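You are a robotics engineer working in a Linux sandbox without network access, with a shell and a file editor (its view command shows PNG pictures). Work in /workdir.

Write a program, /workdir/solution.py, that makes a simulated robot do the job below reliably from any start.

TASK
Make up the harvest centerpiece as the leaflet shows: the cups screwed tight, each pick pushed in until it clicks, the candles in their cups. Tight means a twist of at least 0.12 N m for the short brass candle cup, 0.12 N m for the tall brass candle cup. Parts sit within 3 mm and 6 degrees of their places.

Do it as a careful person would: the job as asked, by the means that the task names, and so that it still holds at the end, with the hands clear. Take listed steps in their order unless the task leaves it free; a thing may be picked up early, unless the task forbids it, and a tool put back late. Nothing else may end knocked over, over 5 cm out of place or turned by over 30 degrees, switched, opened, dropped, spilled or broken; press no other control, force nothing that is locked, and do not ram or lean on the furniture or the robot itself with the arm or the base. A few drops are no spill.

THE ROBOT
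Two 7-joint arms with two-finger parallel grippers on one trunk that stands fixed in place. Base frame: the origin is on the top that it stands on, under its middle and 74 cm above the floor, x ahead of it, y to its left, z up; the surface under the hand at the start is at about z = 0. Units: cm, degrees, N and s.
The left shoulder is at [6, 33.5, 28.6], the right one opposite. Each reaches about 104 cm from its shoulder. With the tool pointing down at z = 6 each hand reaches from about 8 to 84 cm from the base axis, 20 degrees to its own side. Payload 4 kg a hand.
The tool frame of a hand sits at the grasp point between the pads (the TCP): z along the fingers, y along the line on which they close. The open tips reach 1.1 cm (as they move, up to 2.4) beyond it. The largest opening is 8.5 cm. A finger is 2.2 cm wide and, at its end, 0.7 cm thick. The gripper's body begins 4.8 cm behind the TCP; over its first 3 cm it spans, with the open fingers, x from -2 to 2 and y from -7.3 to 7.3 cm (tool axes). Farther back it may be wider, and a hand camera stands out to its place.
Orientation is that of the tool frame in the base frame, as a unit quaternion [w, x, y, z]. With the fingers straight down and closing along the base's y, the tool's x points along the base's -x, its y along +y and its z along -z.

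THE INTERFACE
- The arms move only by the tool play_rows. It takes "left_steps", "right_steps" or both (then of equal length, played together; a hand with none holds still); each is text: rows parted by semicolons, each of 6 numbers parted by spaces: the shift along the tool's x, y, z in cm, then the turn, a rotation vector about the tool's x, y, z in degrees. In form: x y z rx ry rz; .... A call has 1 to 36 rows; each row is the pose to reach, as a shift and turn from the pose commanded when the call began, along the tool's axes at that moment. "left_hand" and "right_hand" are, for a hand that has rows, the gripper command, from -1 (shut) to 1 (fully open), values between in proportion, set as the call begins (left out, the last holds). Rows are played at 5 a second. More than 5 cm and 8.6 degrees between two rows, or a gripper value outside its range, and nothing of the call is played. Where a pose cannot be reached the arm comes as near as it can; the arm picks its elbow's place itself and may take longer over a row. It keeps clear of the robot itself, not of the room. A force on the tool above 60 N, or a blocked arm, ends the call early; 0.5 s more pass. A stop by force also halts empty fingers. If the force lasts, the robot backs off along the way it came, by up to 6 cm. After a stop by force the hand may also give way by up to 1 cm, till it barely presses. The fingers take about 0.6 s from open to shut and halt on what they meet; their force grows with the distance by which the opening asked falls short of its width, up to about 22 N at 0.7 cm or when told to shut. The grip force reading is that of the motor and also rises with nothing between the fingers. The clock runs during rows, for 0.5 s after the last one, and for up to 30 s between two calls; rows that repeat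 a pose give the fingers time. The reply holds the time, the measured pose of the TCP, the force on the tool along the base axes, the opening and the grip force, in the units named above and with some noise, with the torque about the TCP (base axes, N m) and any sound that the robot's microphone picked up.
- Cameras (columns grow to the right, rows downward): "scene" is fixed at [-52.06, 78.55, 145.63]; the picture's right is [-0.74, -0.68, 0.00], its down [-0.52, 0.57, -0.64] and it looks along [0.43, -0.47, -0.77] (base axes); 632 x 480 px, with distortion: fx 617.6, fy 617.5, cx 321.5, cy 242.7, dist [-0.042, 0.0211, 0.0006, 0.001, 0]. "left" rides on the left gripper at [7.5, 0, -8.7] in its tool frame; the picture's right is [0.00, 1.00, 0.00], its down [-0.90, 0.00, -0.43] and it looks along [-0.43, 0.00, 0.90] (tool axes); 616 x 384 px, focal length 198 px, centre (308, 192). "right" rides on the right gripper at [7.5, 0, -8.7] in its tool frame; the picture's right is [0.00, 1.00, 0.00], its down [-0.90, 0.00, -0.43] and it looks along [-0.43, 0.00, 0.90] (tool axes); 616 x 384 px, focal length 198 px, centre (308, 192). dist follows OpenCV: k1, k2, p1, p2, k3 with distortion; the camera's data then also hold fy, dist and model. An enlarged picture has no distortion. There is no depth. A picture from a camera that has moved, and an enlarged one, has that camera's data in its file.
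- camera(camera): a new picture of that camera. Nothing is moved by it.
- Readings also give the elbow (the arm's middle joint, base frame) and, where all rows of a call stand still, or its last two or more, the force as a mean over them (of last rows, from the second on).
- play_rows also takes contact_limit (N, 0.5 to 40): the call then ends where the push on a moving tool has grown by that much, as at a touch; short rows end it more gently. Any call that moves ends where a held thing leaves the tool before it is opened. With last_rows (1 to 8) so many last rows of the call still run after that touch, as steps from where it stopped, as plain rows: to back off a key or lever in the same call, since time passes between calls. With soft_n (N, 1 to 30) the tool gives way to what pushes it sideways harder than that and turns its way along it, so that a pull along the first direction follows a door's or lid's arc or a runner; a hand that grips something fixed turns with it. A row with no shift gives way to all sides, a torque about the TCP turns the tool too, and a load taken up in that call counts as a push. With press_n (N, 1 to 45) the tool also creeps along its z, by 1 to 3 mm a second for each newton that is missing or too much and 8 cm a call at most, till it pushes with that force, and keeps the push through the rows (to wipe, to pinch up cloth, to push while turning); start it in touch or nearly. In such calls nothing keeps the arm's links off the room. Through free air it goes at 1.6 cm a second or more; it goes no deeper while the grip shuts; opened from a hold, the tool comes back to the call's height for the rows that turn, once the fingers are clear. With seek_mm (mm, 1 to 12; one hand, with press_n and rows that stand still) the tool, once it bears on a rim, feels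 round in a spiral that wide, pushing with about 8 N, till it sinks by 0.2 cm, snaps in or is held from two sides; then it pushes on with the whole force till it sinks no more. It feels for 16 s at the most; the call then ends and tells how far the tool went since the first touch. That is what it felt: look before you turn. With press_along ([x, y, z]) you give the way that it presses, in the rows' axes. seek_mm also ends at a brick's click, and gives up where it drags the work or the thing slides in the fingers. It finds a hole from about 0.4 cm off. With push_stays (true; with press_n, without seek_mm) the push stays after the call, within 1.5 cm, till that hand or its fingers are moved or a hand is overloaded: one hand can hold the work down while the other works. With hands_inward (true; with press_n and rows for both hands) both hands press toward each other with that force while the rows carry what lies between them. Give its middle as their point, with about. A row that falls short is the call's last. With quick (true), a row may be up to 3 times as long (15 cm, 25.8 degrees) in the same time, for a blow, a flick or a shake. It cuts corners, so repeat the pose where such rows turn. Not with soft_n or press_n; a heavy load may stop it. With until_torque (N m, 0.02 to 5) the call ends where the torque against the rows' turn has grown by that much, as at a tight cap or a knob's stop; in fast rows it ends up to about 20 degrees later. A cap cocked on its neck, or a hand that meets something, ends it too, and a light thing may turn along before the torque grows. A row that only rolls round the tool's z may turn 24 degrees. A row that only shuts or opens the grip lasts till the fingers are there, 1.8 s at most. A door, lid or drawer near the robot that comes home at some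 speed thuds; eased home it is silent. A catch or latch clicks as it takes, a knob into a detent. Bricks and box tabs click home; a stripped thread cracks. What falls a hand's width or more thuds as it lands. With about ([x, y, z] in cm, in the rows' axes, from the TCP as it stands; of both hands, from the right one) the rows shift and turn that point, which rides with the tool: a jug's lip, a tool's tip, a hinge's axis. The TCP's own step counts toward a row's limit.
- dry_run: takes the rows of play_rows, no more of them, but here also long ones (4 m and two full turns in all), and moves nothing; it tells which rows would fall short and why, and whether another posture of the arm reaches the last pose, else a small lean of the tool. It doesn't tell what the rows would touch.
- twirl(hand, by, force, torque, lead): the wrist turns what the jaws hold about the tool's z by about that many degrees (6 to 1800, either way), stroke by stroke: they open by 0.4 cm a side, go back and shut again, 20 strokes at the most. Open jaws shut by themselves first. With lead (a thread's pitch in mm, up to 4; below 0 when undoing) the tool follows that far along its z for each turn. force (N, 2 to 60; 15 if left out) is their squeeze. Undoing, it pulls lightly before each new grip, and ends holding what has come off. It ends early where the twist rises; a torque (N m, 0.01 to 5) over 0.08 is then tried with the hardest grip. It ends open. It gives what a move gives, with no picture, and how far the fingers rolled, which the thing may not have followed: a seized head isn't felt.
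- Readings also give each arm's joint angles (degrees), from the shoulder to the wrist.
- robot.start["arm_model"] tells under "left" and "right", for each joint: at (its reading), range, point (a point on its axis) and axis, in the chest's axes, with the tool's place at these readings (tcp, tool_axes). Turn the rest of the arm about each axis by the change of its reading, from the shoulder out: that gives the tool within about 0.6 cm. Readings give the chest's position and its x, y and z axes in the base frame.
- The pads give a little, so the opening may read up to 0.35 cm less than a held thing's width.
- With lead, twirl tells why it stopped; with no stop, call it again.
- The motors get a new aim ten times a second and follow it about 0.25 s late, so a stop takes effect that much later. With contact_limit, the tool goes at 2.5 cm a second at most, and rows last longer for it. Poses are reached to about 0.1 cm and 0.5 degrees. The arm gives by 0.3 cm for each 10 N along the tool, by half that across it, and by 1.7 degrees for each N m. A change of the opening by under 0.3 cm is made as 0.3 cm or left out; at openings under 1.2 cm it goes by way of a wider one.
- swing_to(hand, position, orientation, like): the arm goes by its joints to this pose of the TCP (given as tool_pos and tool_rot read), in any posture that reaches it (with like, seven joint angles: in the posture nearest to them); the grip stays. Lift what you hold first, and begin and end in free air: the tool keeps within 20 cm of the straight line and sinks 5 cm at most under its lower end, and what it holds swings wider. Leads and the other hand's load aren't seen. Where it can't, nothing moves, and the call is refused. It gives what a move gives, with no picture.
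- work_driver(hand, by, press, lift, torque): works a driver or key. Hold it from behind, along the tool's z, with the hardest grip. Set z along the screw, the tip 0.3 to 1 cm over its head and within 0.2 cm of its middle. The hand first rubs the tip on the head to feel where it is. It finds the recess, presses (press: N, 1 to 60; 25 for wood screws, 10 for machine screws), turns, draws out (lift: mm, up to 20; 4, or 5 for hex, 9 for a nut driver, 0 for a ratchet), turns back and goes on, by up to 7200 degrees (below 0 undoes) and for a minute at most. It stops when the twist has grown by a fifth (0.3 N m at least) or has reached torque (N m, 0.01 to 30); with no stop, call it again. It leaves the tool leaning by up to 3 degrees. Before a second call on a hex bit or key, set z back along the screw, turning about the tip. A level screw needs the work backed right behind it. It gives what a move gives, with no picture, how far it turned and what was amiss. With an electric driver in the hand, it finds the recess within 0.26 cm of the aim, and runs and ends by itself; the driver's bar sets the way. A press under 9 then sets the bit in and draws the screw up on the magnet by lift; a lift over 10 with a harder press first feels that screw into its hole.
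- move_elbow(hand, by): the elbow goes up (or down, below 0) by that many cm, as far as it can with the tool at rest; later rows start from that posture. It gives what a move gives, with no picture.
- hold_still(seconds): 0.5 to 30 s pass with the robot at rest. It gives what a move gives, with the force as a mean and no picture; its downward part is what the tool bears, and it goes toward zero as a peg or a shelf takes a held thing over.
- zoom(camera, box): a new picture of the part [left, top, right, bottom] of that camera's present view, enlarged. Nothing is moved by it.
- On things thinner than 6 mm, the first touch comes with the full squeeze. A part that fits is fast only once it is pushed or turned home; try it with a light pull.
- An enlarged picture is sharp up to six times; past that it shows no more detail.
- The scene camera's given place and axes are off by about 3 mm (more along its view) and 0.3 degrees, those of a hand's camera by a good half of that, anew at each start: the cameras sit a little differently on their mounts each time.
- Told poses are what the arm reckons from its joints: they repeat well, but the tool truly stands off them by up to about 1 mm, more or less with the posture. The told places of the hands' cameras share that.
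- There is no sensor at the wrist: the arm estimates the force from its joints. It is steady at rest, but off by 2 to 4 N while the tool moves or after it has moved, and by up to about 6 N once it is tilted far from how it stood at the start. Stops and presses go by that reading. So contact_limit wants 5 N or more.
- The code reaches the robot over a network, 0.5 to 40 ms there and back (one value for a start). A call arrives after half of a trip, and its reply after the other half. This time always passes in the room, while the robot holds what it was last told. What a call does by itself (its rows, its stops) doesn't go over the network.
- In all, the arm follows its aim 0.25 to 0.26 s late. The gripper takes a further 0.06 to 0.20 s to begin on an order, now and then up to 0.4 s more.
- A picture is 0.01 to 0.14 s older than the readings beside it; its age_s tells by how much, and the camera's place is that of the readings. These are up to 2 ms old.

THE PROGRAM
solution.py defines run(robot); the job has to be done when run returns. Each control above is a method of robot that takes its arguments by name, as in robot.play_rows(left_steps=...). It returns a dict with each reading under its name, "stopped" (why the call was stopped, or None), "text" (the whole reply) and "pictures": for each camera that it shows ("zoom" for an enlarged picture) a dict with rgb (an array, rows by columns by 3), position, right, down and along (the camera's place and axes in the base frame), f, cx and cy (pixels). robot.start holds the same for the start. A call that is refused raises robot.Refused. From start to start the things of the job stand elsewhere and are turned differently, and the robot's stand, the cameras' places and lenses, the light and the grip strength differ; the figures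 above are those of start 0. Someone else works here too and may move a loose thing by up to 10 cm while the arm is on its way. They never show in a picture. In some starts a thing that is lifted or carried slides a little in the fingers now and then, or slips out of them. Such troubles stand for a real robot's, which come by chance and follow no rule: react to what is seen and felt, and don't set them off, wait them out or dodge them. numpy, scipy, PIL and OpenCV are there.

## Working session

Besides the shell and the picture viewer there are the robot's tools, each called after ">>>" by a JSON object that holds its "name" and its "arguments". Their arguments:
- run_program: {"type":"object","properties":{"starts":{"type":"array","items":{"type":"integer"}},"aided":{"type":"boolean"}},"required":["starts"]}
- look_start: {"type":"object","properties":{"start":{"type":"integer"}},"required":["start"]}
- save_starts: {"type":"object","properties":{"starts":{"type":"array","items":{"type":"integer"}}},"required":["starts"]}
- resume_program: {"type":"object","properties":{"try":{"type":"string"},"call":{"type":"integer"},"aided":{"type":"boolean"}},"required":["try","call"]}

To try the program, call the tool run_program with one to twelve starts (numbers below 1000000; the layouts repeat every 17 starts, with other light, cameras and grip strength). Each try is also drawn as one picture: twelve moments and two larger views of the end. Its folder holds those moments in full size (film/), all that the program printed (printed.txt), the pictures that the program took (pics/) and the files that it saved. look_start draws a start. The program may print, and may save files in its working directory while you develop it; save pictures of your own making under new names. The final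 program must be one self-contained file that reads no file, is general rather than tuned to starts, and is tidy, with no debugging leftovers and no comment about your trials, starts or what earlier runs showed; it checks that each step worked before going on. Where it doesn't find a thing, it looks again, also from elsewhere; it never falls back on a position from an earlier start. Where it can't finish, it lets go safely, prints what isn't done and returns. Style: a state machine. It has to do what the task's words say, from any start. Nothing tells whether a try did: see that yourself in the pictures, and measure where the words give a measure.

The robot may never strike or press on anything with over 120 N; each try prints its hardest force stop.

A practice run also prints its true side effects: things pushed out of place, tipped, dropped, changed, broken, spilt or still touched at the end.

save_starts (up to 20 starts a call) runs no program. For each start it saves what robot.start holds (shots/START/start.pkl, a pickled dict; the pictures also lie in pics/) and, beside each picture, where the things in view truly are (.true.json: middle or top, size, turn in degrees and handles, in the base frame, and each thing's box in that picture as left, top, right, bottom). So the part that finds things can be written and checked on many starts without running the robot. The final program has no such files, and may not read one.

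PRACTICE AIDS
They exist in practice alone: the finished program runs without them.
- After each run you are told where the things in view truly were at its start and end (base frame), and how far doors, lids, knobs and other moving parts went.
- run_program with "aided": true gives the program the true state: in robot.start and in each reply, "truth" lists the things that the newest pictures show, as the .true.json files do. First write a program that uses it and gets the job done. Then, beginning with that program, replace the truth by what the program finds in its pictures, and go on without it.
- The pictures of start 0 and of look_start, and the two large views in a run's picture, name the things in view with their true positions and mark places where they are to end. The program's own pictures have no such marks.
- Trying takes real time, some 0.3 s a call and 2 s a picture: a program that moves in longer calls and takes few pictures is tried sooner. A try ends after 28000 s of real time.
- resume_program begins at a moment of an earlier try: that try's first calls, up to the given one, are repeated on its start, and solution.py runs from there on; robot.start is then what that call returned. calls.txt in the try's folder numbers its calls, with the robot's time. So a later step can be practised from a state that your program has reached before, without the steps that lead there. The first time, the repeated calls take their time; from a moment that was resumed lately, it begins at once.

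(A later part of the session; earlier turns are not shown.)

```bash
cd /workdir && ls && ls src dev runs && wc -l src/*.py dev/*.py
```

```text
dev
pics
runs
shots
solution.py
src
start0
dev:
a.png
b.png
build.sh
data.py
e1.py
e2.py
e3.py
e4.py
e5.py
e6.py
e7.py
e8.py
evalfit.py
evalsurvey.py
expl.py
fake.py
held.png
kin.py
layouts.py
leaf.py
lg.sh
lib0.py
locate.png
m0.png
m12.png
m6.png
mont.py
offline.py
pics.py
reach.py
refine.py
slides.py
spy.py
truescene.py
truesight.py
truthworld.py
u.py
vis.py
x1.py

runs:
002_start0
003_start1
004_start0
005_start0
006_start0
007_start0
008_start0
009_start0
010_start0
011_start0
012_start0
012_start17
013_start0
014_start1
014_start10
014_start11
014_start13
014_start2
014_start5
015_start1
015_start10
015_start13
015_start5
016_start20
016_start21
016_start23
016_start24
016_start25
016_start26
017_start21

src:
10_head.py
20_kin.py
30_arm.py
40_things.py
50_view.py
51_edges.py
52_fixtures.py
54_survey.py
56_sight.py
60_plan.py
80_job.py
    52 src/10_head.py
   163 src/20_kin.py
   175 src/30_arm.py
   199 src/40_things.py
   160 src/50_view.py
    94 src/51_edges.py
   101 src/52_fixtures.py
    93 src/54_survey.py
    95 src/56_sight.py
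   170 src/60_plan.py
   271 src/80_job.py
    23 dev/data.py
    13 dev/e1.py
    25 dev/e2.py
    34 dev/e3.py
    26 dev/e4.py
    17 dev/e5.py
    54 dev/e6.py
    15 dev/e7.py
    27 dev/e8.py
    22 dev/evalfit.py
    21 dev/evalsurvey.py
    18 dev/expl.py
    61 dev/fake.py
    34 dev/kin.py
    12 dev/layouts.py
    17 dev/leaf.py
   117 dev/lib0.py
    11 dev/mont.py
    27 dev/offline.py
    16 dev/pics.py
    34 dev/reach.py
    36 dev/refine.py
    12 dev/slides.py
    55 dev/spy.py
    18 dev/truescene.py
    44 dev/truesight.py
    18 dev/truthworld.py
    31 dev/u.py
    41 dev/vis.py
    28 dev/x1.py
  2480 total
```

```bash
cd /workdir && cat src/10_head.py src/20_kin.py src/30_arm.py
```

```text
"""Assemble the harvest centerpiece: screw on the cups, click in the picks, set in the candles.

Units are cm, degrees, N and s.  Places are in the robot's base frame unless a name says otherwise.
"""
from collections import Counter
from dataclasses import dataclass, field
from enum import Enum, auto

import cv2
import numpy as np
from scipy import ndimage
from scipy.optimize import least_squares
from scipy.spatial.transform import Rotation

UP = np.array([0.0, 0.0, 1.0])
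TOOL_DOWN = np.diag([-1.0, 1.0, -1.0])


def unit(v):
    v = np.asarray(v, float)
    return v / np.linalg.norm(v, axis=-1, keepdims=True)


def spin(axis, degrees):
    """Rotation matrices about a unit axis, for one angle or an array of angles."""
    a = np.radians(np.asarray(degrees, float))[..., None, None]
    k = np.array([[0, -axis[2], axis[1]], [axis[2], 0, -axis[0]], [-axis[1], axis[0], 0]])
    return np.eye(3) + np.sin(a) * k + (1 - np.cos(a)) * (k @ k)


def attitude(heading, lean=0.0):
    """Tool axes with the camera facing along `heading` and the fingers leaning that way by `lean`."""
    return spin(UP, heading) @ spin([0, -1, 0], lean) @ TOOL_DOWN


def angle_between(a, b):
    return float(np.degrees(np.arccos(np.clip(unit(a) @ unit(b), -1, 1))))


def upright_frame(axis):
    """The smallest rotation that takes UP to the axis."""
    hinge = np.cross(UP, axis)
    return spin(unit(hinge) if np.linalg.norm(hinge) > 1e-9 else [1, 0, 0], angle_between(UP, axis))


class Trouble(Exception):
    """A step did not work; the state machine decides what to do about it."""



class Refusal(Trouble):
    """The robot refused a call and did not move."""

# ---------------------------------------------------------------- kinematics and clearance

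class Chain:
    """Kinematics of one arm, for many postures at once."""

    def __init__(self, model, chest):
        self.readings = np.array(model["at"], float)
        self.limits = np.array(model["range"], float)
        self.points = np.array(model["point"], float) + chest
        self.axes = unit(model["axis"])
        self.tcp = np.array(model["tcp"], float) + chest
        self.tool = Rotation.from_matrix(np.array(model["tool_axes"], float).T).as_matrix()
        self.shoulder = np.array([*self.points[0, :2], self.points[1, 2]])
        self.upper = np.linalg.norm(self.points[3] - self.points[1])
        self.fore = np.linalg.norm(self.points[5] - self.points[3])
        self.hand = np.linalg.norm(self.tcp - self.points[5])
        self.sense = np.sign(self.axes[0, 2])

    def forward(self, q):
        """TCP places, tool axes, joint places and joint axes."""
        q = np.atleast_2d(q)
        turn, shift = np.tile(np.eye(3), (len(q), 1, 1)), np.zeros((len(q), 3))
        points, axes = np.empty((len(q), 7, 3)), np.empty((len(q), 7, 3))
        for i in range(7):
            points[:, i] = turn @ self.points[i] + shift
            axes[:, i] = turn @ self.axes[i]
            turn = turn @ spin(self.axes[i], q[:, i] - self.readings[i])
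            shift = points[:, i] - turn @ self.points[i]
        return turn @ self.tcp + shift, turn @ self.tool, points, axes

    def inverse(self, place, axes):
        """Elbow-up postures for the poses, and by how many degrees each stays inside its limits."""
        place, axes = np.reshape(place, (-1, 3)), np.reshape(axes, (-1, 3, 3))
        wrist = place - self.hand * axes[:, :, 2] - self.shoulder
        span = np.linalg.norm(wrist, axis=1)
        a, b = self.upper, self.fore
        bend = np.degrees(np.arccos(np.clip((span ** 2 - a * a - b * b) / (2 * a * b), -1, 0.999)))
        rise = np.degrees(np.arccos(np.clip((span ** 2 + a * a - b * b) / (2 * a * span), -1, 1)))
        bearing = np.degrees(np.arctan2(wrist[:, 1], wrist[:, 0]))
        pitch = np.degrees(np.arccos(wrist[:, 2] / span)) - rise
        forearm = spin(UP, bearing) @ spin([0, 1, 0], pitch + bend)
        rest = forearm.transpose(0, 2, 1) @ axes @ spin(UP, 180)
        q = np.stack([self.sense * bearing, pitch, 0 * span, bend,
                      -self.sense * np.degrees(np.arctan2(rest[:, 1, 2], rest[:, 0, 2])),
                      np.degrees(np.arccos(np.clip(rest[:, 2, 2], -1, 1))),
                      -self.sense * np.degrees(np.arctan2(rest[:, 2, 1], -rest[:, 2, 0]))], axis=1)
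        free = [0, 1, 3, 4, 5, 6]
        for _ in range(5):
            tcp, tool, points, hinges = self.forward(q)
            twist = Rotation.from_matrix(axes @ tool.transpose(0, 2, 1)).as_rotvec()
            error = np.concatenate([(place - tcp) / 30, twist], axis=1)
            jac = np.concatenate([np.cross(hinges, tcp[:, None] - points) / 30, hinges], axis=2)[:, free]
            step = np.linalg.solve(jac @ jac.transpose(0, 2, 1) + 1e-5 * np.eye(6), jac @ error[..., None])
            q[:, free] += np.degrees(np.clip(step[..., 0], -0.2, 0.2))
        q = (q + 180) % 360 - 180
        room = np.minimum(q - self.limits[:, 0], self.limits[:, 1] - q).min(axis=1)
        room = np.minimum(room, np.minimum(q[:, 3] - 8, q[:, 5] - 8))
        return q, np.where(np.linalg.norm(error, axis=1) < 2e-3, room, -99.0)

    def spheres(self, q, opening=8.5, load=()):
        """Balls that cover the hand, its load, the forearm and the upper arm: centres and radii."""
        tcp, tool, points, _ = self.forward(q)
        balls = np.array(hand_balls(opening) + list(load))
        along = np.linspace(0, 1, 8)[None, :, None]
        centres = [tcp[:, None] + np.einsum("nij,sj->nsi", tool, balls[:, :3]),
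                   points[:, 5:6] + along * (points[:, 3:4] - points[:, 5:6]),
                   points[:, 3:4] + along[:, 1:] * (points[:, 1:2] - points[:, 3:4])]
        radii = [balls[:, 3], [5.3, 4.3, 4.3, 4.3, 4.4, 4.6, 5.2, 6.3], [5.6, 5, 5, 5, 5, 5.6, 6.2]]
        return np.concatenate(centres, axis=1), np.concatenate(radii)


def finger_reach(opening):
    """How far the finger tips stand beyond the TCP."""
    return 2.45 - 1.35 * (opening / 8.5) ** 2.5


def hand_balls(opening):
    """The gripper, its camera and the wrist as balls (x, y, z, radius) in the tool frame."""
    tip, half = finger_reach(opening), opening / 2
    balls = [(0, 0, z, 4.0) for z in (-12.5, -16, -20, -24, -27)]
    balls += [(0, 0, -6.9, 2.1), (-4.6, 0, -9, 1.7), (-4.6, 0, -11, 1.7), (8, 0, -9.7, 2), (5.3, 0, -11.5, 1)]
    balls += [(5.5, y, -14.8, 2.1) for y in (-3, 0, 3)]
    for s in (-1, 1):
        balls += [(x, s * (half + 0.6), tip - back, 0.7) for x in (-0.5, 0.5) for back in (0.6, 1.7, 2.9)]
        balls += [(x, s * (half + 0.8), tip - 4.5, 1.0) for x in (-1, 1)]
        balls += [(0, s * (half + 2.0), tip - 5.2, 1.4), (0, s * (half / 2 + 4.1), tip / 2 - 6.4, 1.5),
                  (0, s * 5.8, -7.9, 1.6), (0, s * 2.4, -7, 2.1)]
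    return balls


class Space:
    """What an arm has to keep clear of: rods, boxes and the flat bounds of the work place."""

    def __init__(self, rods=(), boxes=(), bounds=()):
        self.rods, self.boxes, self.bounds = list(rods), list(boxes), list(bounds)

    def __add__(self, other):
        return Space(self.rods + other.rods, self.boxes + other.boxes, self.bounds + other.bounds)

    def distance(self, points):
        nearest = np.full(points.shape[:-1], 99.0)
        for a, b, radius in self.rods:
            nearest = np.minimum(nearest, rod_distance(points, np.asarray(a), np.asarray(b)) - radius)
        for centre, axes, half in self.boxes:
            out = np.abs((points - centre) @ axes) - half
            gap = np.linalg.norm(np.maximum(out, 0), axis=-1) + np.minimum(out.max(axis=-1), 0)
            nearest = np.minimum(nearest, gap)
        for normal, offset in self.bounds:
            nearest = np.minimum(nearest, points @ np.asarray(normal, float) - offset)
        return nearest

    def crossed(self, origin, points):
        """Which of the straight lines from the origin to the points pass through a rod or a box."""
        ways = points - origin
        hit = np.zeros(len(points), bool)
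        for a, b, radius in self.rods:
            for centre in np.linspace(a, b, int(np.linalg.norm(np.subtract(b, a)) / radius * 1.5) + 2):
                hit |= rod_distance(centre, origin, points) < radius
        for centre, axes, half in self.boxes:
            start, local = (origin - centre) @ axes, ways @ axes + 1e-9
            low, high = (-half - start) / local, (half - start) / local
            enter, leave = np.minimum(low, high).max(axis=1), np.maximum(low, high).min(axis=1)
            hit |= (enter < leave) & (enter < 0.995) & (leave > 0)
        return hit


def rod_distance(points, a, b):
    way, rel = b - a, points - a
    share = np.clip((rel * way).sum(axis=-1) / ((way * way).sum(axis=-1) + 1e-9), 0, 1)
    return np.linalg.norm(rel - share[..., None] * way, axis=-1)


# The robot's own parts are drawn 1 cm too large, since it keeps that far from itself.
POST = Space(rods=[((-0.5, 0, 10), (-16.4, 0, 73), 2.8), ((-16.4, 0, 73), (-13, 0, 97), 8.0),
                   ((0, 0, -1), (0, 0, 0), 5.6), ((0, 0, 0), (0, 0, 7), 4.4)],
             boxes=[(np.array([-1.8, 0, 9.1]), np.eye(3), np.array([10.2, 3.2, 2.1]))])


def column(chain):
    """The part of an arm that never moves out of the way."""
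    return Space(rods=[(chain.shoulder * [1, 1, 0], chain.shoulder - [0, 0, 3], 5.8),
                       (chain.shoulder, chain.shoulder, 7.2)])


def body(chain, q):
    """A resting arm as an obstacle."""
    tcp, tool, points, _ = (a[0] for a in chain.forward(q))
    return column(chain) + Space(rods=[
        (points[1], points[3], 6.4), (points[3], points[3], 7.4), (points[3], points[5], 5.8),
        (points[5], tcp - 6 * tool[:, 2], 6.0), (tcp + tool @ [0, -4, -3], tcp + tool @ [0, 4, -3], 5.5),
        (tcp + tool @ [6, 0, -11], tcp + tool @ [5, 0, -14], 6.0)])


def clearances(chain, q, space, opening=8.5, load=()):
    """For each posture, the gap of each ball to the space and to the arm's own column and upper arm."""
    centres, radii = chain.spheres(q, opening, load)
    gaps = space.distance(centres)
    outer = centres[:, :-14]
    own = np.minimum(column(chain).distance(outer), rod_distance(outer, centres[:, -8:-7], centres[:, -1:]) - 6.0)
    gaps[:, :-14] = np.minimum(gaps[:, :-14], own)
    return gaps - radii


# ---------------------------------------------------------------- moving an arm

CLIMB = 7


class Router:
    """Finds a way for an arm's joints round all obstacles, by growing a tree from each end."""
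    MARGIN = 2.5
    WEIGHTS = np.array([2, 2, 1, 2, 1, 1, 0.5])
    dice = np.random.default_rng(0)

    def __init__(self, arm, goal, space):
        self.arm, self.space, self.ends = arm, space, np.array([arm.joints, goal])
        self.end_gaps = arm.gaps(self.ends, space) - 0.15

    def clear(self, starts, stops):
        """Which straight legs keep their distance; near the ends they may be as close as the ends are."""
        starts, stops = np.broadcast_arrays(np.atleast_2d(starts), np.atleast_2d(stops))
        ok = np.ones(len(starts), bool)
        for spacing in (12, 1.0):
            if ok.any():
                count = int(np.abs((stops - starts)[ok] * self.WEIGHTS / 2).max() / spacing) + 3
                q = np.linspace(starts[ok], stops[ok], count, axis=1)
                away = np.abs(q[:, :, None] - self.ends)[..., :6].max(axis=-1)
                need = np.minimum((self.end_gaps + 0.06 * away).min(axis=-1), self.MARGIN)
                ok[ok] = (self.arm.gaps(q.reshape(-1, 7), self.space).reshape(need.shape) >= need).all(axis=1)
        return ok

    def nearest(self, nodes, postures):
        return np.argmin(np.linalg.norm((postures[:, None] - nodes) * self.WEIGHTS, axis=2), axis=1)

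    def grow(self, tree, spread):
        """Add branches of random lengths to a tree, a list of paths from its root, and return them."""
        tips, limits = np.array([path[-1] for path in tree]), self.arm.chain.limits
        aims = self.ends[0] + self.dice.random((48, 1)) * (self.ends[1] - self.ends[0])
        aims += spread * self.dice.normal(size=(48, 7)) * [1, 0.8, 0, 1, 0.5, 1, 1.5]
        aims = np.clip(aims, limits[:, 0] + 7, limits[:, 1] - 3)
        stems = self.nearest(tips, aims)
        way = aims - tips[stems]
        aims = tips[stems] + way * np.minimum(1, self.dice.uniform(3, 25, (48, 1)) / np.abs(way).max(axis=1)[:, None])
        branches = [tree[k] + [aim] for k, aim, ok in zip(stems, aims, self.clear(tips[stems], aims)) if ok]
        tree += branches
        return branches

    def shortened(self, path):
        stops, k = [], 0
        while k < len(path) - 1:
            k += 1 + max(np.flatnonzero(self.clear(path[k], path[k + 1:])), default=0)
            stops.append(path[k])
        return stops

    def find(self):
        """The postures to pass, the goal last; each leg is a straight line of the joints."""
        if self.clear(*self.ends)[0]:
            return [self.ends[1]]
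        trees = [[[self.ends[0]]], [[self.ends[1]]]]
        for turn in range(70):
            branches, other = self.grow(trees[turn % 2], 12 + turn / 2), trees[1 - turn % 2]
            if branches:
                tips, far = np.array([path[-1] for path in branches]), np.array([path[-1] for path in other])
                mates = self.nearest(far, tips)
                paths = [np.array(path + other[k][::-1])[::-1 if turn % 2 else 1]
                         for path, k, ok in zip(branches, mates, self.clear(tips, far[mates])) if ok]
                if paths:
                    return self.shortened(min(paths, key=lambda p: np.abs(np.diff(p, axis=0) * self.WEIGHTS).sum()))
        raise Trouble(f"no clear way for the {self.arm.side} arm")


class Arm:
    """One arm with its gripper: readings, short straight moves and planned swings."""

    def __init__(self, robot, side, readings):
        self.robot, self.side, self.readings = robot, side, readings
        self.chain = Chain(robot.start["arm_model"][side], np.array(robot.start["chest position"], float))
        self.load, self.heard = (), ""

    def read(self, name):
        return np.array(self.readings[f"{self.side}_{name}"], float)

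    @property
    def place(self):
        return self.read("tool_pos")

    @property
    def axes(self):
        return Rotation.from_quat(np.roll(self.read("tool_rot"), -1)).as_matrix()

    @property
    def joints(self):
        return self.read("joint angles")

    @property
    def opening(self):
        return float(self.read("width"))

    def call(self, control, **arguments):
        try:
            reply = getattr(self.robot, control)(**arguments)
        except self.robot.Refused as refusal:
            raise Refusal(f"{control} of the {self.side} arm was refused: {refusal}") from None
        self.readings.update({k: v for k, v in reply.items() if k.startswith(("left_", "right_"))})
        self.heard += "".join(line for line in reply["text"].splitlines() if line.startswith("heard"))
        return reply

    def rows(self, place, axes, step, rest):
        """The straight way to a pose as rows for play_rows, with `rest` rows that stand still."""
        shift = self.axes.T @ (place - self.place)
        turn = Rotation.from_matrix(self.axes.T @ axes).as_rotvec(degrees=True)
        count = int(np.clip(np.ceil(max(np.linalg.norm(shift) / step, np.linalg.norm(turn) / 5)), 1, 36 - rest))
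        shares = list(np.arange(1, count + 1) / count) + [1.0] * rest
        return "; ".join(" ".join(f"{v:.3f}" for v in s * np.r_[shift, turn]) for s in shares)

    def move(self, place=None, axes=None, step=2.0, rest=1, opening=None, **options):
        place = self.place if place is None else np.asarray(place, float)
        axes = self.axes if axes is None else axes
        options[f"{self.side}_steps"] = self.rows(place, axes, step, rest)
        if opening is not None:
            options[f"{self.side}_hand"] = float(np.clip(opening / 4.26 - 1, -1, 1))
        return self.call("play_rows", **options)

    def go(self, place, axes=None, within=0.3, step=2.0, **options):
        """Move through free air and make sure that the pose was reached."""
        axes = self.axes if axes is None else axes
        for _ in range(3):
            reply = self.move(place, axes, step, **options)
            if reply["stopped"]:
                raise Trouble(reply["stopped"])
            if np.linalg.norm(self.place - place) <= within:
                return
        if np.linalg.norm(self.place - place) > 0.3:
            raise Trouble(f"the {self.side} arm falls short of {np.round(place, 1)}")

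    def fingers(self, opening):
        return self.move(opening=opening, rest=4)

    def gaps(self, q, space):
        return clearances(self.chain, q, space, self.opening, self.load).min(axis=1)

    def headroom(self, place, axes, space):
        """How far the tool can go straight up from a pose near the table, at most CLIMB."""
        heights = np.arange(CLIMB + 1 if place[2] < 25 else 1)
        q, room = self.chain.inverse(place + np.outer(heights, UP), np.tile(axes, (len(heights), 1, 1)))
        gaps = self.gaps(q, space)
        return np.cumprod(((room > 1.5) & (gaps > min(gaps[0] - 0.1, 1.5)))[1:]).sum()

    def swing(self, goal, space):
        """Rise clear of the table, then go to a posture by the joints, round everything in the space."""
        climb = self.headroom(self.place, self.axes, space)
        if climb:
            self.go(self.place + climb * UP, within=0.5)
        for stop in Router(self, np.asarray(goal, float), space).find():
            self.leg(stop)

    def leg(self, goal):
        """A straight line of the joints, in halves where the robot won't take it at one stroke."""
        start = self.joints
        if np.abs(goal - start).max() < 0.5:
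            return
        way, tools = self.chain.forward(np.linspace(start, goal, 20))[:2]
        if rod_distance(way, way[0], way[-1]).max() < 10 and way[[0, -1], 2].min() - way[:, 2].min() < 3:
            try:
                reply = self.call("swing_to", hand=self.side, position=way[-1].tolist(), like=goal.tolist(),
                                  orientation=np.roll(Rotation.from_matrix(tools[-1]).as_quat(), 1).tolist())
            except Refusal:
                if np.abs(goal - start).max() > 6:
                    reply = None
                else:
                    reply = self.move(way[-1], tools[-1], step=1)
            if reply and reply["stopped"]:
                raise Trouble(reply["stopped"])
            if reply:
                return
        self.leg((start + goal) / 2)
        self.leg(goal)
```

```bash
cd /workdir && cat src/40_things.py src/50_view.py
```

```text
# ---------------------------------------------------------------- the things of the job

@dataclass(frozen=True)
class Kind:
    """A kind of part.  All are round about an axis that runs from the foot to the top."""
    name: str
    family: str
    colour: str
    outline: tuple      # (height above the foot, radius)
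    grip: float         # height above the foot at which the fingers take it
    width: float        # opening that the fingers read there

    @property
    def height(self):
        return self.outline[-1][0]

    @property
    def radius(self):
        return max(r for _, r in self.outline)

    @property
    def profile(self):
        """Heights and radii along the outline, from the axis back to the axis, in short steps."""
        corners = np.array([(0, 0), *self.outline, (self.height, 0)], float)
        steps = [np.linspace(a, b, int(np.linalg.norm(b - a) / 0.3) + 1, endpoint=False)
                 for a, b in zip(corners, corners[1:])]
        return np.vstack(steps + [corners[-1]]).T

    @property
    def body(self):
        """The heights between which it has its colour."""
        return self.zones[-1][0], self.height - (0.9 if self.outline is PUMPKIN else 0)

    @property
    def rings(self):
        """Circles that show as edges although they are not on the outline."""
        return {"cup": ((self.height, 1.5), (self.height - 0.2, 1.1)), "eyelet": ((self.height, 0.35),)}.get(self.family, ())

    @property
    def zones(self):
        """From which height to which the outline has which colour, and how far it strays from the true one."""
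        if self.family == "pick":
            return (0, 2.8, "green", 0), (3.6, 99, self.colour, 0.12)
        return ((0, 99, self.colour, 0),)

    def radius_at(self, height):
        return np.interp(height, *np.transpose(self.outline))


STEM = ((0, 0.05), (0.36, 0.28), (2.4, 0.28))
PUMPKIN = STEM + ((3.1, 0.6), (3.7, 1.55), (4.15, 2.0), (5.1, 2.2), (5.9, 2.12), (6.67, 1.42), (6.8, 0.35), (7.7, 0.2))
PEONY = STEM + ((3.1, 0.6), (4.0, 1.2), (4.4, 1.8), (5.4, 2.22), (6.25, 1.92), (6.8, 1.2), (7.2, 0.6))
TAPER = ((0, 0.92), (0.2, 1.0), (2.5, 1.05), (13.6, 0.88), (14.8, 0.32))
SHORT_CUP = Kind("short cup", "cup", "gold",
                 ((0, 1.5), (0.25, 1.5), (0.65, 0.82), (1.4, 0.72), (1.8, 1.37), (3.9, 1.41), (4.2, 1.5)), 3.5, 2.88)
TALL_CUP = Kind("tall cup", "cup", "gold",
                ((0, 1.5), (0.25, 1.5), (0.65, 0.82), (2.1, 0.66), (2.8, 1.1), (3.5, 0.7), (4.2, 1.37), (6.3, 1.41),
                 (6.6, 1.5)), 5.9, 2.88)
LEAF = Kind("leaf pick", "pick", "green",
            STEM + ((2.45, 0.7), (3.3, 0.85), (4.4, 1.2), (6.2, 1.55), (8, 1.25), (9.6, 0.3)), 5.9, 3.45)
YELLOW_PUMPKIN = Kind("yellow pumpkin", "pick", "gold", PUMPKIN, 5.8, 4.11)
ORANGE_PUMPKIN = Kind("orange pumpkin", "pick", "orange", PUMPKIN, 5.8, 4.11)
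PURPLE_PEONY = Kind("purple peony", "pick", "purple", PEONY, 5.9, 4.2)
PINK_PEONY = Kind("pink peony", "pick", "red", PEONY, 5.9, 4.2)
RED_CANDLE = Kind("red candle", "candle", "red", TAPER, 11.0, 1.8)
CREAM_CANDLE = Kind("cream candle", "candle", "cream", TAPER, 11.0, 1.8)
EYELET = Kind("eyelet", "eyelet", "gold", ((0, 0.78), (0.03, 0.78)), 0, 0)


@dataclass(frozen=True)
class Seat:
    """A place on the board: u runs along it to the right, v across it to the back."""
    stage: int          # number of the leaflet's picture
    kind: Kind
    u: float
    v: float
    mouth: float        # height of the stud's top, the eyelet or the cup's rim
    floor: float        # height of the part's foot when it is home


BOARD_TOP, THREAD, PITCH = 3.0, 0.38, 1.25
SEATS = (Seat(2, SHORT_CUP, -12, 2.2, 3.8, 3.0), Seat(2, SHORT_CUP, 12, 2.2, 3.8, 3.0),
         Seat(3, TALL_CUP, 0, 2.2, 3.8, 3.0),
         Seat(4, LEAF, -6, 2.7, 3.1, 0.6), Seat(4, LEAF, 6, 2.7, 3.1, 0.6),
         Seat(5, YELLOW_PUMPKIN, 4.7, -2.8, 3.1, 0.6), Seat(5, ORANGE_PUMPKIN, -14, -2.8, 3.1, 0.6),
         Seat(6, PINK_PEONY, -4.7, -2.8, 3.1, 0.6), Seat(6, PURPLE_PEONY, 14, -2.8, 3.1, 0.6),
         Seat(7, CREAM_CANDLE, -12, 2.2, 7.2, 5.0), Seat(7, RED_CANDLE, 0, 2.2, 9.6, 7.4),
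         Seat(7, CREAM_CANDLE, 12, 2.2, 7.2, 5.0))


@dataclass(eq=False)
class Part:
    kind: Kind
    foot: np.ndarray
    axis: np.ndarray = field(default_factory=UP.copy)

    def at(self, height):
        return self.foot + np.multiply.outer(height, self.axis)

    @property
    def upright(self):
        return self.axis[2] > 0.9

    def balls(self):
        heights = np.arange(0.6, self.kind.height, 0.9)
        radii = np.minimum(self.kind.radius_at(heights), np.minimum(heights, self.kind.height - heights) + 0.6)
        return np.column_stack([self.at(heights), radii])

    def space(self):
        r = self.kind.radius
        return Space(rods=[(self.at(r), self.at(self.kind.height - (0.5 if self.kind.family == "cup" else 1) * r), r)])

    def screen(self):
        """What it hides, drawn closer than its space."""
        return Space(rods=[(ball[:3], ball[:3], ball[3] + 0.15) for ball in self.balls()])


@dataclass
class Berth:
    """Where a part's foot is to stand, and the height of the mouth that it passes on its way there."""
    foot: np.ndarray
    mouth: float


@dataclass(eq=False)
class Block:
    """A box that stands on the table: the board or a holder."""
    size: tuple
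    pose: np.ndarray    # x, y and turn

    @property
    def axes(self):
        return spin(UP, self.pose[2])

    def point(self, local):
        return np.asarray(local, float) @ self.axes.T + [*self.pose[:2], 0]

    def space(self):
        half = np.array(self.size) / 2
        return Space(boxes=[(self.point([0, 0, half[2]]), self.axes, half)])

    def screen(self):
        return self.space()


class Leaflet(Block):
    """The leaflet's stand: a tent whose front leans back."""

    def space(self):
        half = np.array(self.size) / 2
        slope = np.hypot(15.3, self.size[2]) / 2
        front = self.axes @ spin([1, 0, 0], 60)
        return Space(boxes=[(self.point([0, -2, half[2]]), front, np.array([half[0], slope, 0.7])),
                            (self.point([0, 7.5, half[2]]), self.axes, np.array([half[0], 2.2, half[2]]))])


BOARD_SIZE, LEAFLET_SIZE = (35, 11.6, BOARD_TOP), (45, 19.3, 26.5)
# For each family, its holder's size and where the feet stand in it.
HOLDERS = {"pick": ((12.4, 19.6, 2.8), [(u, v, 0.4) for u in (-3.4, 3.4) for v in (-6.8, 0, 6.8)]),
           "candle": ((17, 5.6, 2.6), [(u, 0, 0) for u in (-5.6, 0, 5.6)])}
FRONT_LIMIT, RIGHT_LIMIT = 65.0, -44.0


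class Scene:
    """What is known of the table."""

    def __init__(self):
        self.board, self.holders, self.leaflet = None, {}, None
        self.loose, self.seated = [], []

    def berth(self, seat):
        return Berth(self.board.point([seat.u, seat.v, seat.floor]), seat.mouth)

    def placed(self, seat):
        return Part(seat.kind, self.berth(seat).foot)

    def slots(self, family):
        holder = self.holders.get(family)
        return [Berth(foot, holder.size[2]) for foot in holder.point(HOLDERS[family][1])] if holder else []

    def things(self, without=None):
        """Everything on the table, but for one loose part or the part in one seat."""
        things = [self.board, self.leaflet, *self.holders.values(), *self.loose]
        things += [self.placed(seat) for seat in self.seated if seat is not without]
        return [thing for thing in things if thing is not None and thing is not without]

    def screens(self, without=None):
        return sum((thing.screen() for thing in self.things(without)), Space())

    def space(self, without=None):
        """The things, inside bounds that keep the arms off the partitions round the table."""
        right = min([RIGHT_LIMIT] + [part.foot[1] - 15 for part in self.loose if part.upright])
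        space = POST + Space(bounds=[(UP, 0), ((-1, 0, 0), -FRONT_LIMIT), ((0, 1, 0), right)])
        if self.board is None:
            unseen = Block((50, 200, LEAFLET_SIZE[2]), np.array([FRONT_LIMIT - 20, 0, 0]))
            return space + unseen.space() + Space(bounds=[(UP, CREAM_CANDLE.height)])
        return sum((thing.space() for thing in self.things(without)), space)


# ---------------------------------------------------------------- pictures

# Each colour is a line of (log red/green, log green/blue), counted from the table's grey, and a spread round it.
COLOURS = {"grey": ([(-0.03, -0.06), (0.015, 0.03)], 0.03), "cream": ([(0.06, 0.13), (0.13, 0.28)], 0.025),
           "wood": ([(0.15, 0.19), (0.27, 0.43)], 0.03), "brown": ([(0.24, 0.17), (0.34, 0.42)], 0.035),
           "gold": ([(0.19, 0.55), (0.26, 1.2), (0.42, 2.1), (0.66, 1.6)], 0.075),
           "orange": ([(0.64, 0.55), (0.8, 1.15)], 0.08), "red": ([(0.32, 0.03), (0.98, 0.12)], 0.065),
           "purple": ([(0.35, -0.35), (0.75, -0.65)], 0.1), "green": ([(-0.1, 0.3), (-0.17, 1.0)], 0.075)}
CHROMA_STEPS = np.arange(-1.28, 2.56, 0.01)


def colour_tables():
    """For each colour, how surely each chroma belongs to it."""
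    grid = np.stack(np.meshgrid(CHROMA_STEPS, CHROMA_STEPS, indexing="ij"), axis=-1)
    likeness = {}
    for name, (line, spread) in COLOURS.items():
        line = np.array(line)
        gap = np.min([rod_distance(grid, a, b) for a, b in zip(line, line[1:])], axis=0)
        likeness[name] = (1 + (gap / spread) ** 2 / 6) ** -4
    total = sum(likeness.values()) + 1e-3
    return {name: np.float32(like / total) for name, like in likeness.items()}


COLOUR_TABLES = colour_tables()


def blur(image, sigma):
    return cv2.GaussianBlur(np.asarray(image, np.float32), (0, 0), sigma)


def lookup(image, pixels):
    """The image's values at any array of pixel places."""
    flat = pixels.reshape(-1, 2).astype(np.float32)
    padded = np.zeros((-(-len(flat) // 256) * 256, 2), np.float32)
    padded[:len(flat)] = flat
    values = cv2.remap(image, padded.reshape(-1, 256, 2), None, cv2.INTER_LINEAR, borderMode=cv2.BORDER_REPLICATE)
    return values.reshape(len(padded), -1)[:len(flat)].reshape(pixels.shape[:-1] + image.shape[2:])


def plane(xs, ys, z=0.0):
    """A level grid of points, indexed by x and then y."""
    x, y = np.meshgrid(xs, ys, indexing="ij")
    return np.stack([x, y, np.full_like(x, z, dtype=float)], axis=-1)


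class Eye:
    """A hand camera, with what has been learnt of its mounting and its colour cast."""
    PLACE = np.array([7.5, 0, -8.7])
    AXES = np.column_stack([[0, 1, 0], unit([-0.903, 0, -0.43]), unit([-0.43, 0, 0.903])])

    def __init__(self, arm, other):
        self.arm, self.other = arm, other
        self.error = np.zeros(6)    # shift and turn in its own axes
        self.calibrated, self.grey = False, None
        picture = arm.robot.start["pictures"][arm.side]
        self.f, self.size = picture["f"], np.array(picture["rgb"].shape[1::-1])

    def picture(self):
        return View(self.arm.call("camera", camera=self.arm.side)["pictures"][self.arm.side], self)

    def zoom(self, middle, share):
        """An enlarged picture of that share of the view's width and height, round a pixel."""
        half = self.size / 2 * np.clip(share, 0.25, 0.98)
        middle = np.clip(middle, half, self.size - half)
        box = np.r_[middle - half, middle + half].tolist()
        return View(self.arm.call("zoom", camera=self.arm.side, box=box)["pictures"]["zoom"], self)

    def look_at(self, points, margin):
        """An enlarged picture that holds the points with a margin round them."""
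        rays = ((np.atleast_2d(points) - self.arm.place) @ self.arm.axes - self.PLACE) @ self.AXES
        low = self.f * ((rays[:, :2] - margin) / rays[:, 2:]).min(axis=0)
        high = self.f * ((rays[:, :2] + margin) / rays[:, 2:]).max(axis=0)
        return self.zoom((self.size + low + high) / 2, ((high - low) / self.size).max())

    def balance(self, views):
        """Take the commonest colour of the table top as grey."""
        grid = plane(np.arange(0, 45, 1.5), np.arange(-40, 60, 1.5))
        self.grey = np.median(np.concatenate([view.sample(view.chroma, grid)[view.sees(grid)] for view in views]), axis=0)

    def blockers(self):
        """The parts of the robot that can be in the way of its view."""
        arm = self.arm
        tip, half = finger_reach(arm.opening), arm.opening / 2
        boxes = [((0, 0, -10), (3.6, 4.5, 3.4))]
        for s in (-1, 1):
            boxes += [((0, s * (half + 0.7), tip - 1.9), (1.15, 0.7, 1.95)),
                      ((0, s * (half * 0.4 + 4.9), tip - 6.7), (2, 3.9 - half * 0.35, 3.3))]
        joints = arm.chain.forward(arm.joints)[2][0]
        return POST + body(self.other.chain, self.other.joints) + column(arm.chain) + Space(
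            rods=[(joints[1], joints[3], 5.5)],
            boxes=[(arm.place + arm.axes @ centre, arm.axes, np.array(size)) for centre, size in boxes])


class View:
    """One picture and the geometry that goes with it."""

    def __init__(self, picture, eye):
        self.eye, self.blockers = eye, eye.blockers()
        self.rgb = np.asarray(picture["rgb"], np.float32)
        self.f, self.centre = picture["f"], np.array([picture["cx"], picture["cy"]]) - 0.5
        self.told_place = np.array(picture["position"], float)
        self.told_axes = np.column_stack([picture["right"], picture["down"], picture["along"]])
        logs = np.log(blur(self.rgb, 0.9) + 4)
        self.chroma = logs[..., :2] - logs[..., 1:]
        self.shade = np.log(self.rgb.mean(axis=2) + 8)
        self.softened_images = {}

    @property
    def place(self):
        return self.told_place + self.told_axes @ self.eye.error[:3]

    @property
    def axes(self):
        return self.told_axes @ Rotation.from_rotvec(self.eye.error[3:], degrees=True).as_matrix()

    def project(self, points):
        rel = (points - self.place) @ self.axes
        return self.centre + self.f * rel[..., :2] / np.maximum(rel[..., 2:], 0.01)

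    def scale(self, point):
        """Pixels to a centimetre at that point."""
        return self.f / np.linalg.norm(point - self.place, axis=-1)

    def sees(self, points, more=Space()):
        """Which points lie in the picture with nothing in front of them."""
        pixels = self.project(points)
        seen = ((pixels > 1) & (pixels < np.array(self.rgb.shape[1::-1]) - 2)).all(axis=-1)
        seen[seen] = ~(self.blockers + more).crossed(self.place, points[seen])
        return seen

    def clear(self):
        """1 for the pixels in which the robot does not show, else 0."""
        height, width = self.shade.shape
        rays = plane(np.arange(2, width, 4), np.arange(2, height, 4), self.f) - [*self.centre, 0]
        seen = self.sees(self.place + 50 * unit(rays) @ self.axes.T)
        return cv2.resize(np.float32(ndimage.binary_erosion(seen, iterations=2)).T, (width, height))

    def share(self, colour):
        """For each pixel, how surely it has the colour."""
        index = np.clip(np.rint((self.chroma - self.eye.grey - CHROMA_STEPS[0]) * 100), 0, len(CHROMA_STEPS) - 1)
        return COLOUR_TABLES[colour][tuple(np.moveaxis(index.astype(int), -1, 0))]

    def softened(self, colour, sigma):
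        """The picture, with the colour's share as a fourth channel, blurred by about sigma pixels."""
        step = round(3 * np.log2(sigma))
        if (colour, step) not in self.softened_images:
            self.softened_images[colour, step] = blur(np.dstack([self.rgb, self.share(colour)]), 2 ** (step / 3))
        return self.softened_images[colour, step]

    def sample(self, image, points):
        return lookup(image, self.project(points))


def blend(views, images, points, seen=None):
    """The mean of what the views show at the points, over those that see each."""
    seen = np.array([view.sees(points) for view in views]) if seen is None else seen
    values = np.array([view.sample(image, points) for view, image in zip(views, images)])
    return (values * seen).sum(axis=0) / np.maximum(seen.sum(axis=0), 1)
```

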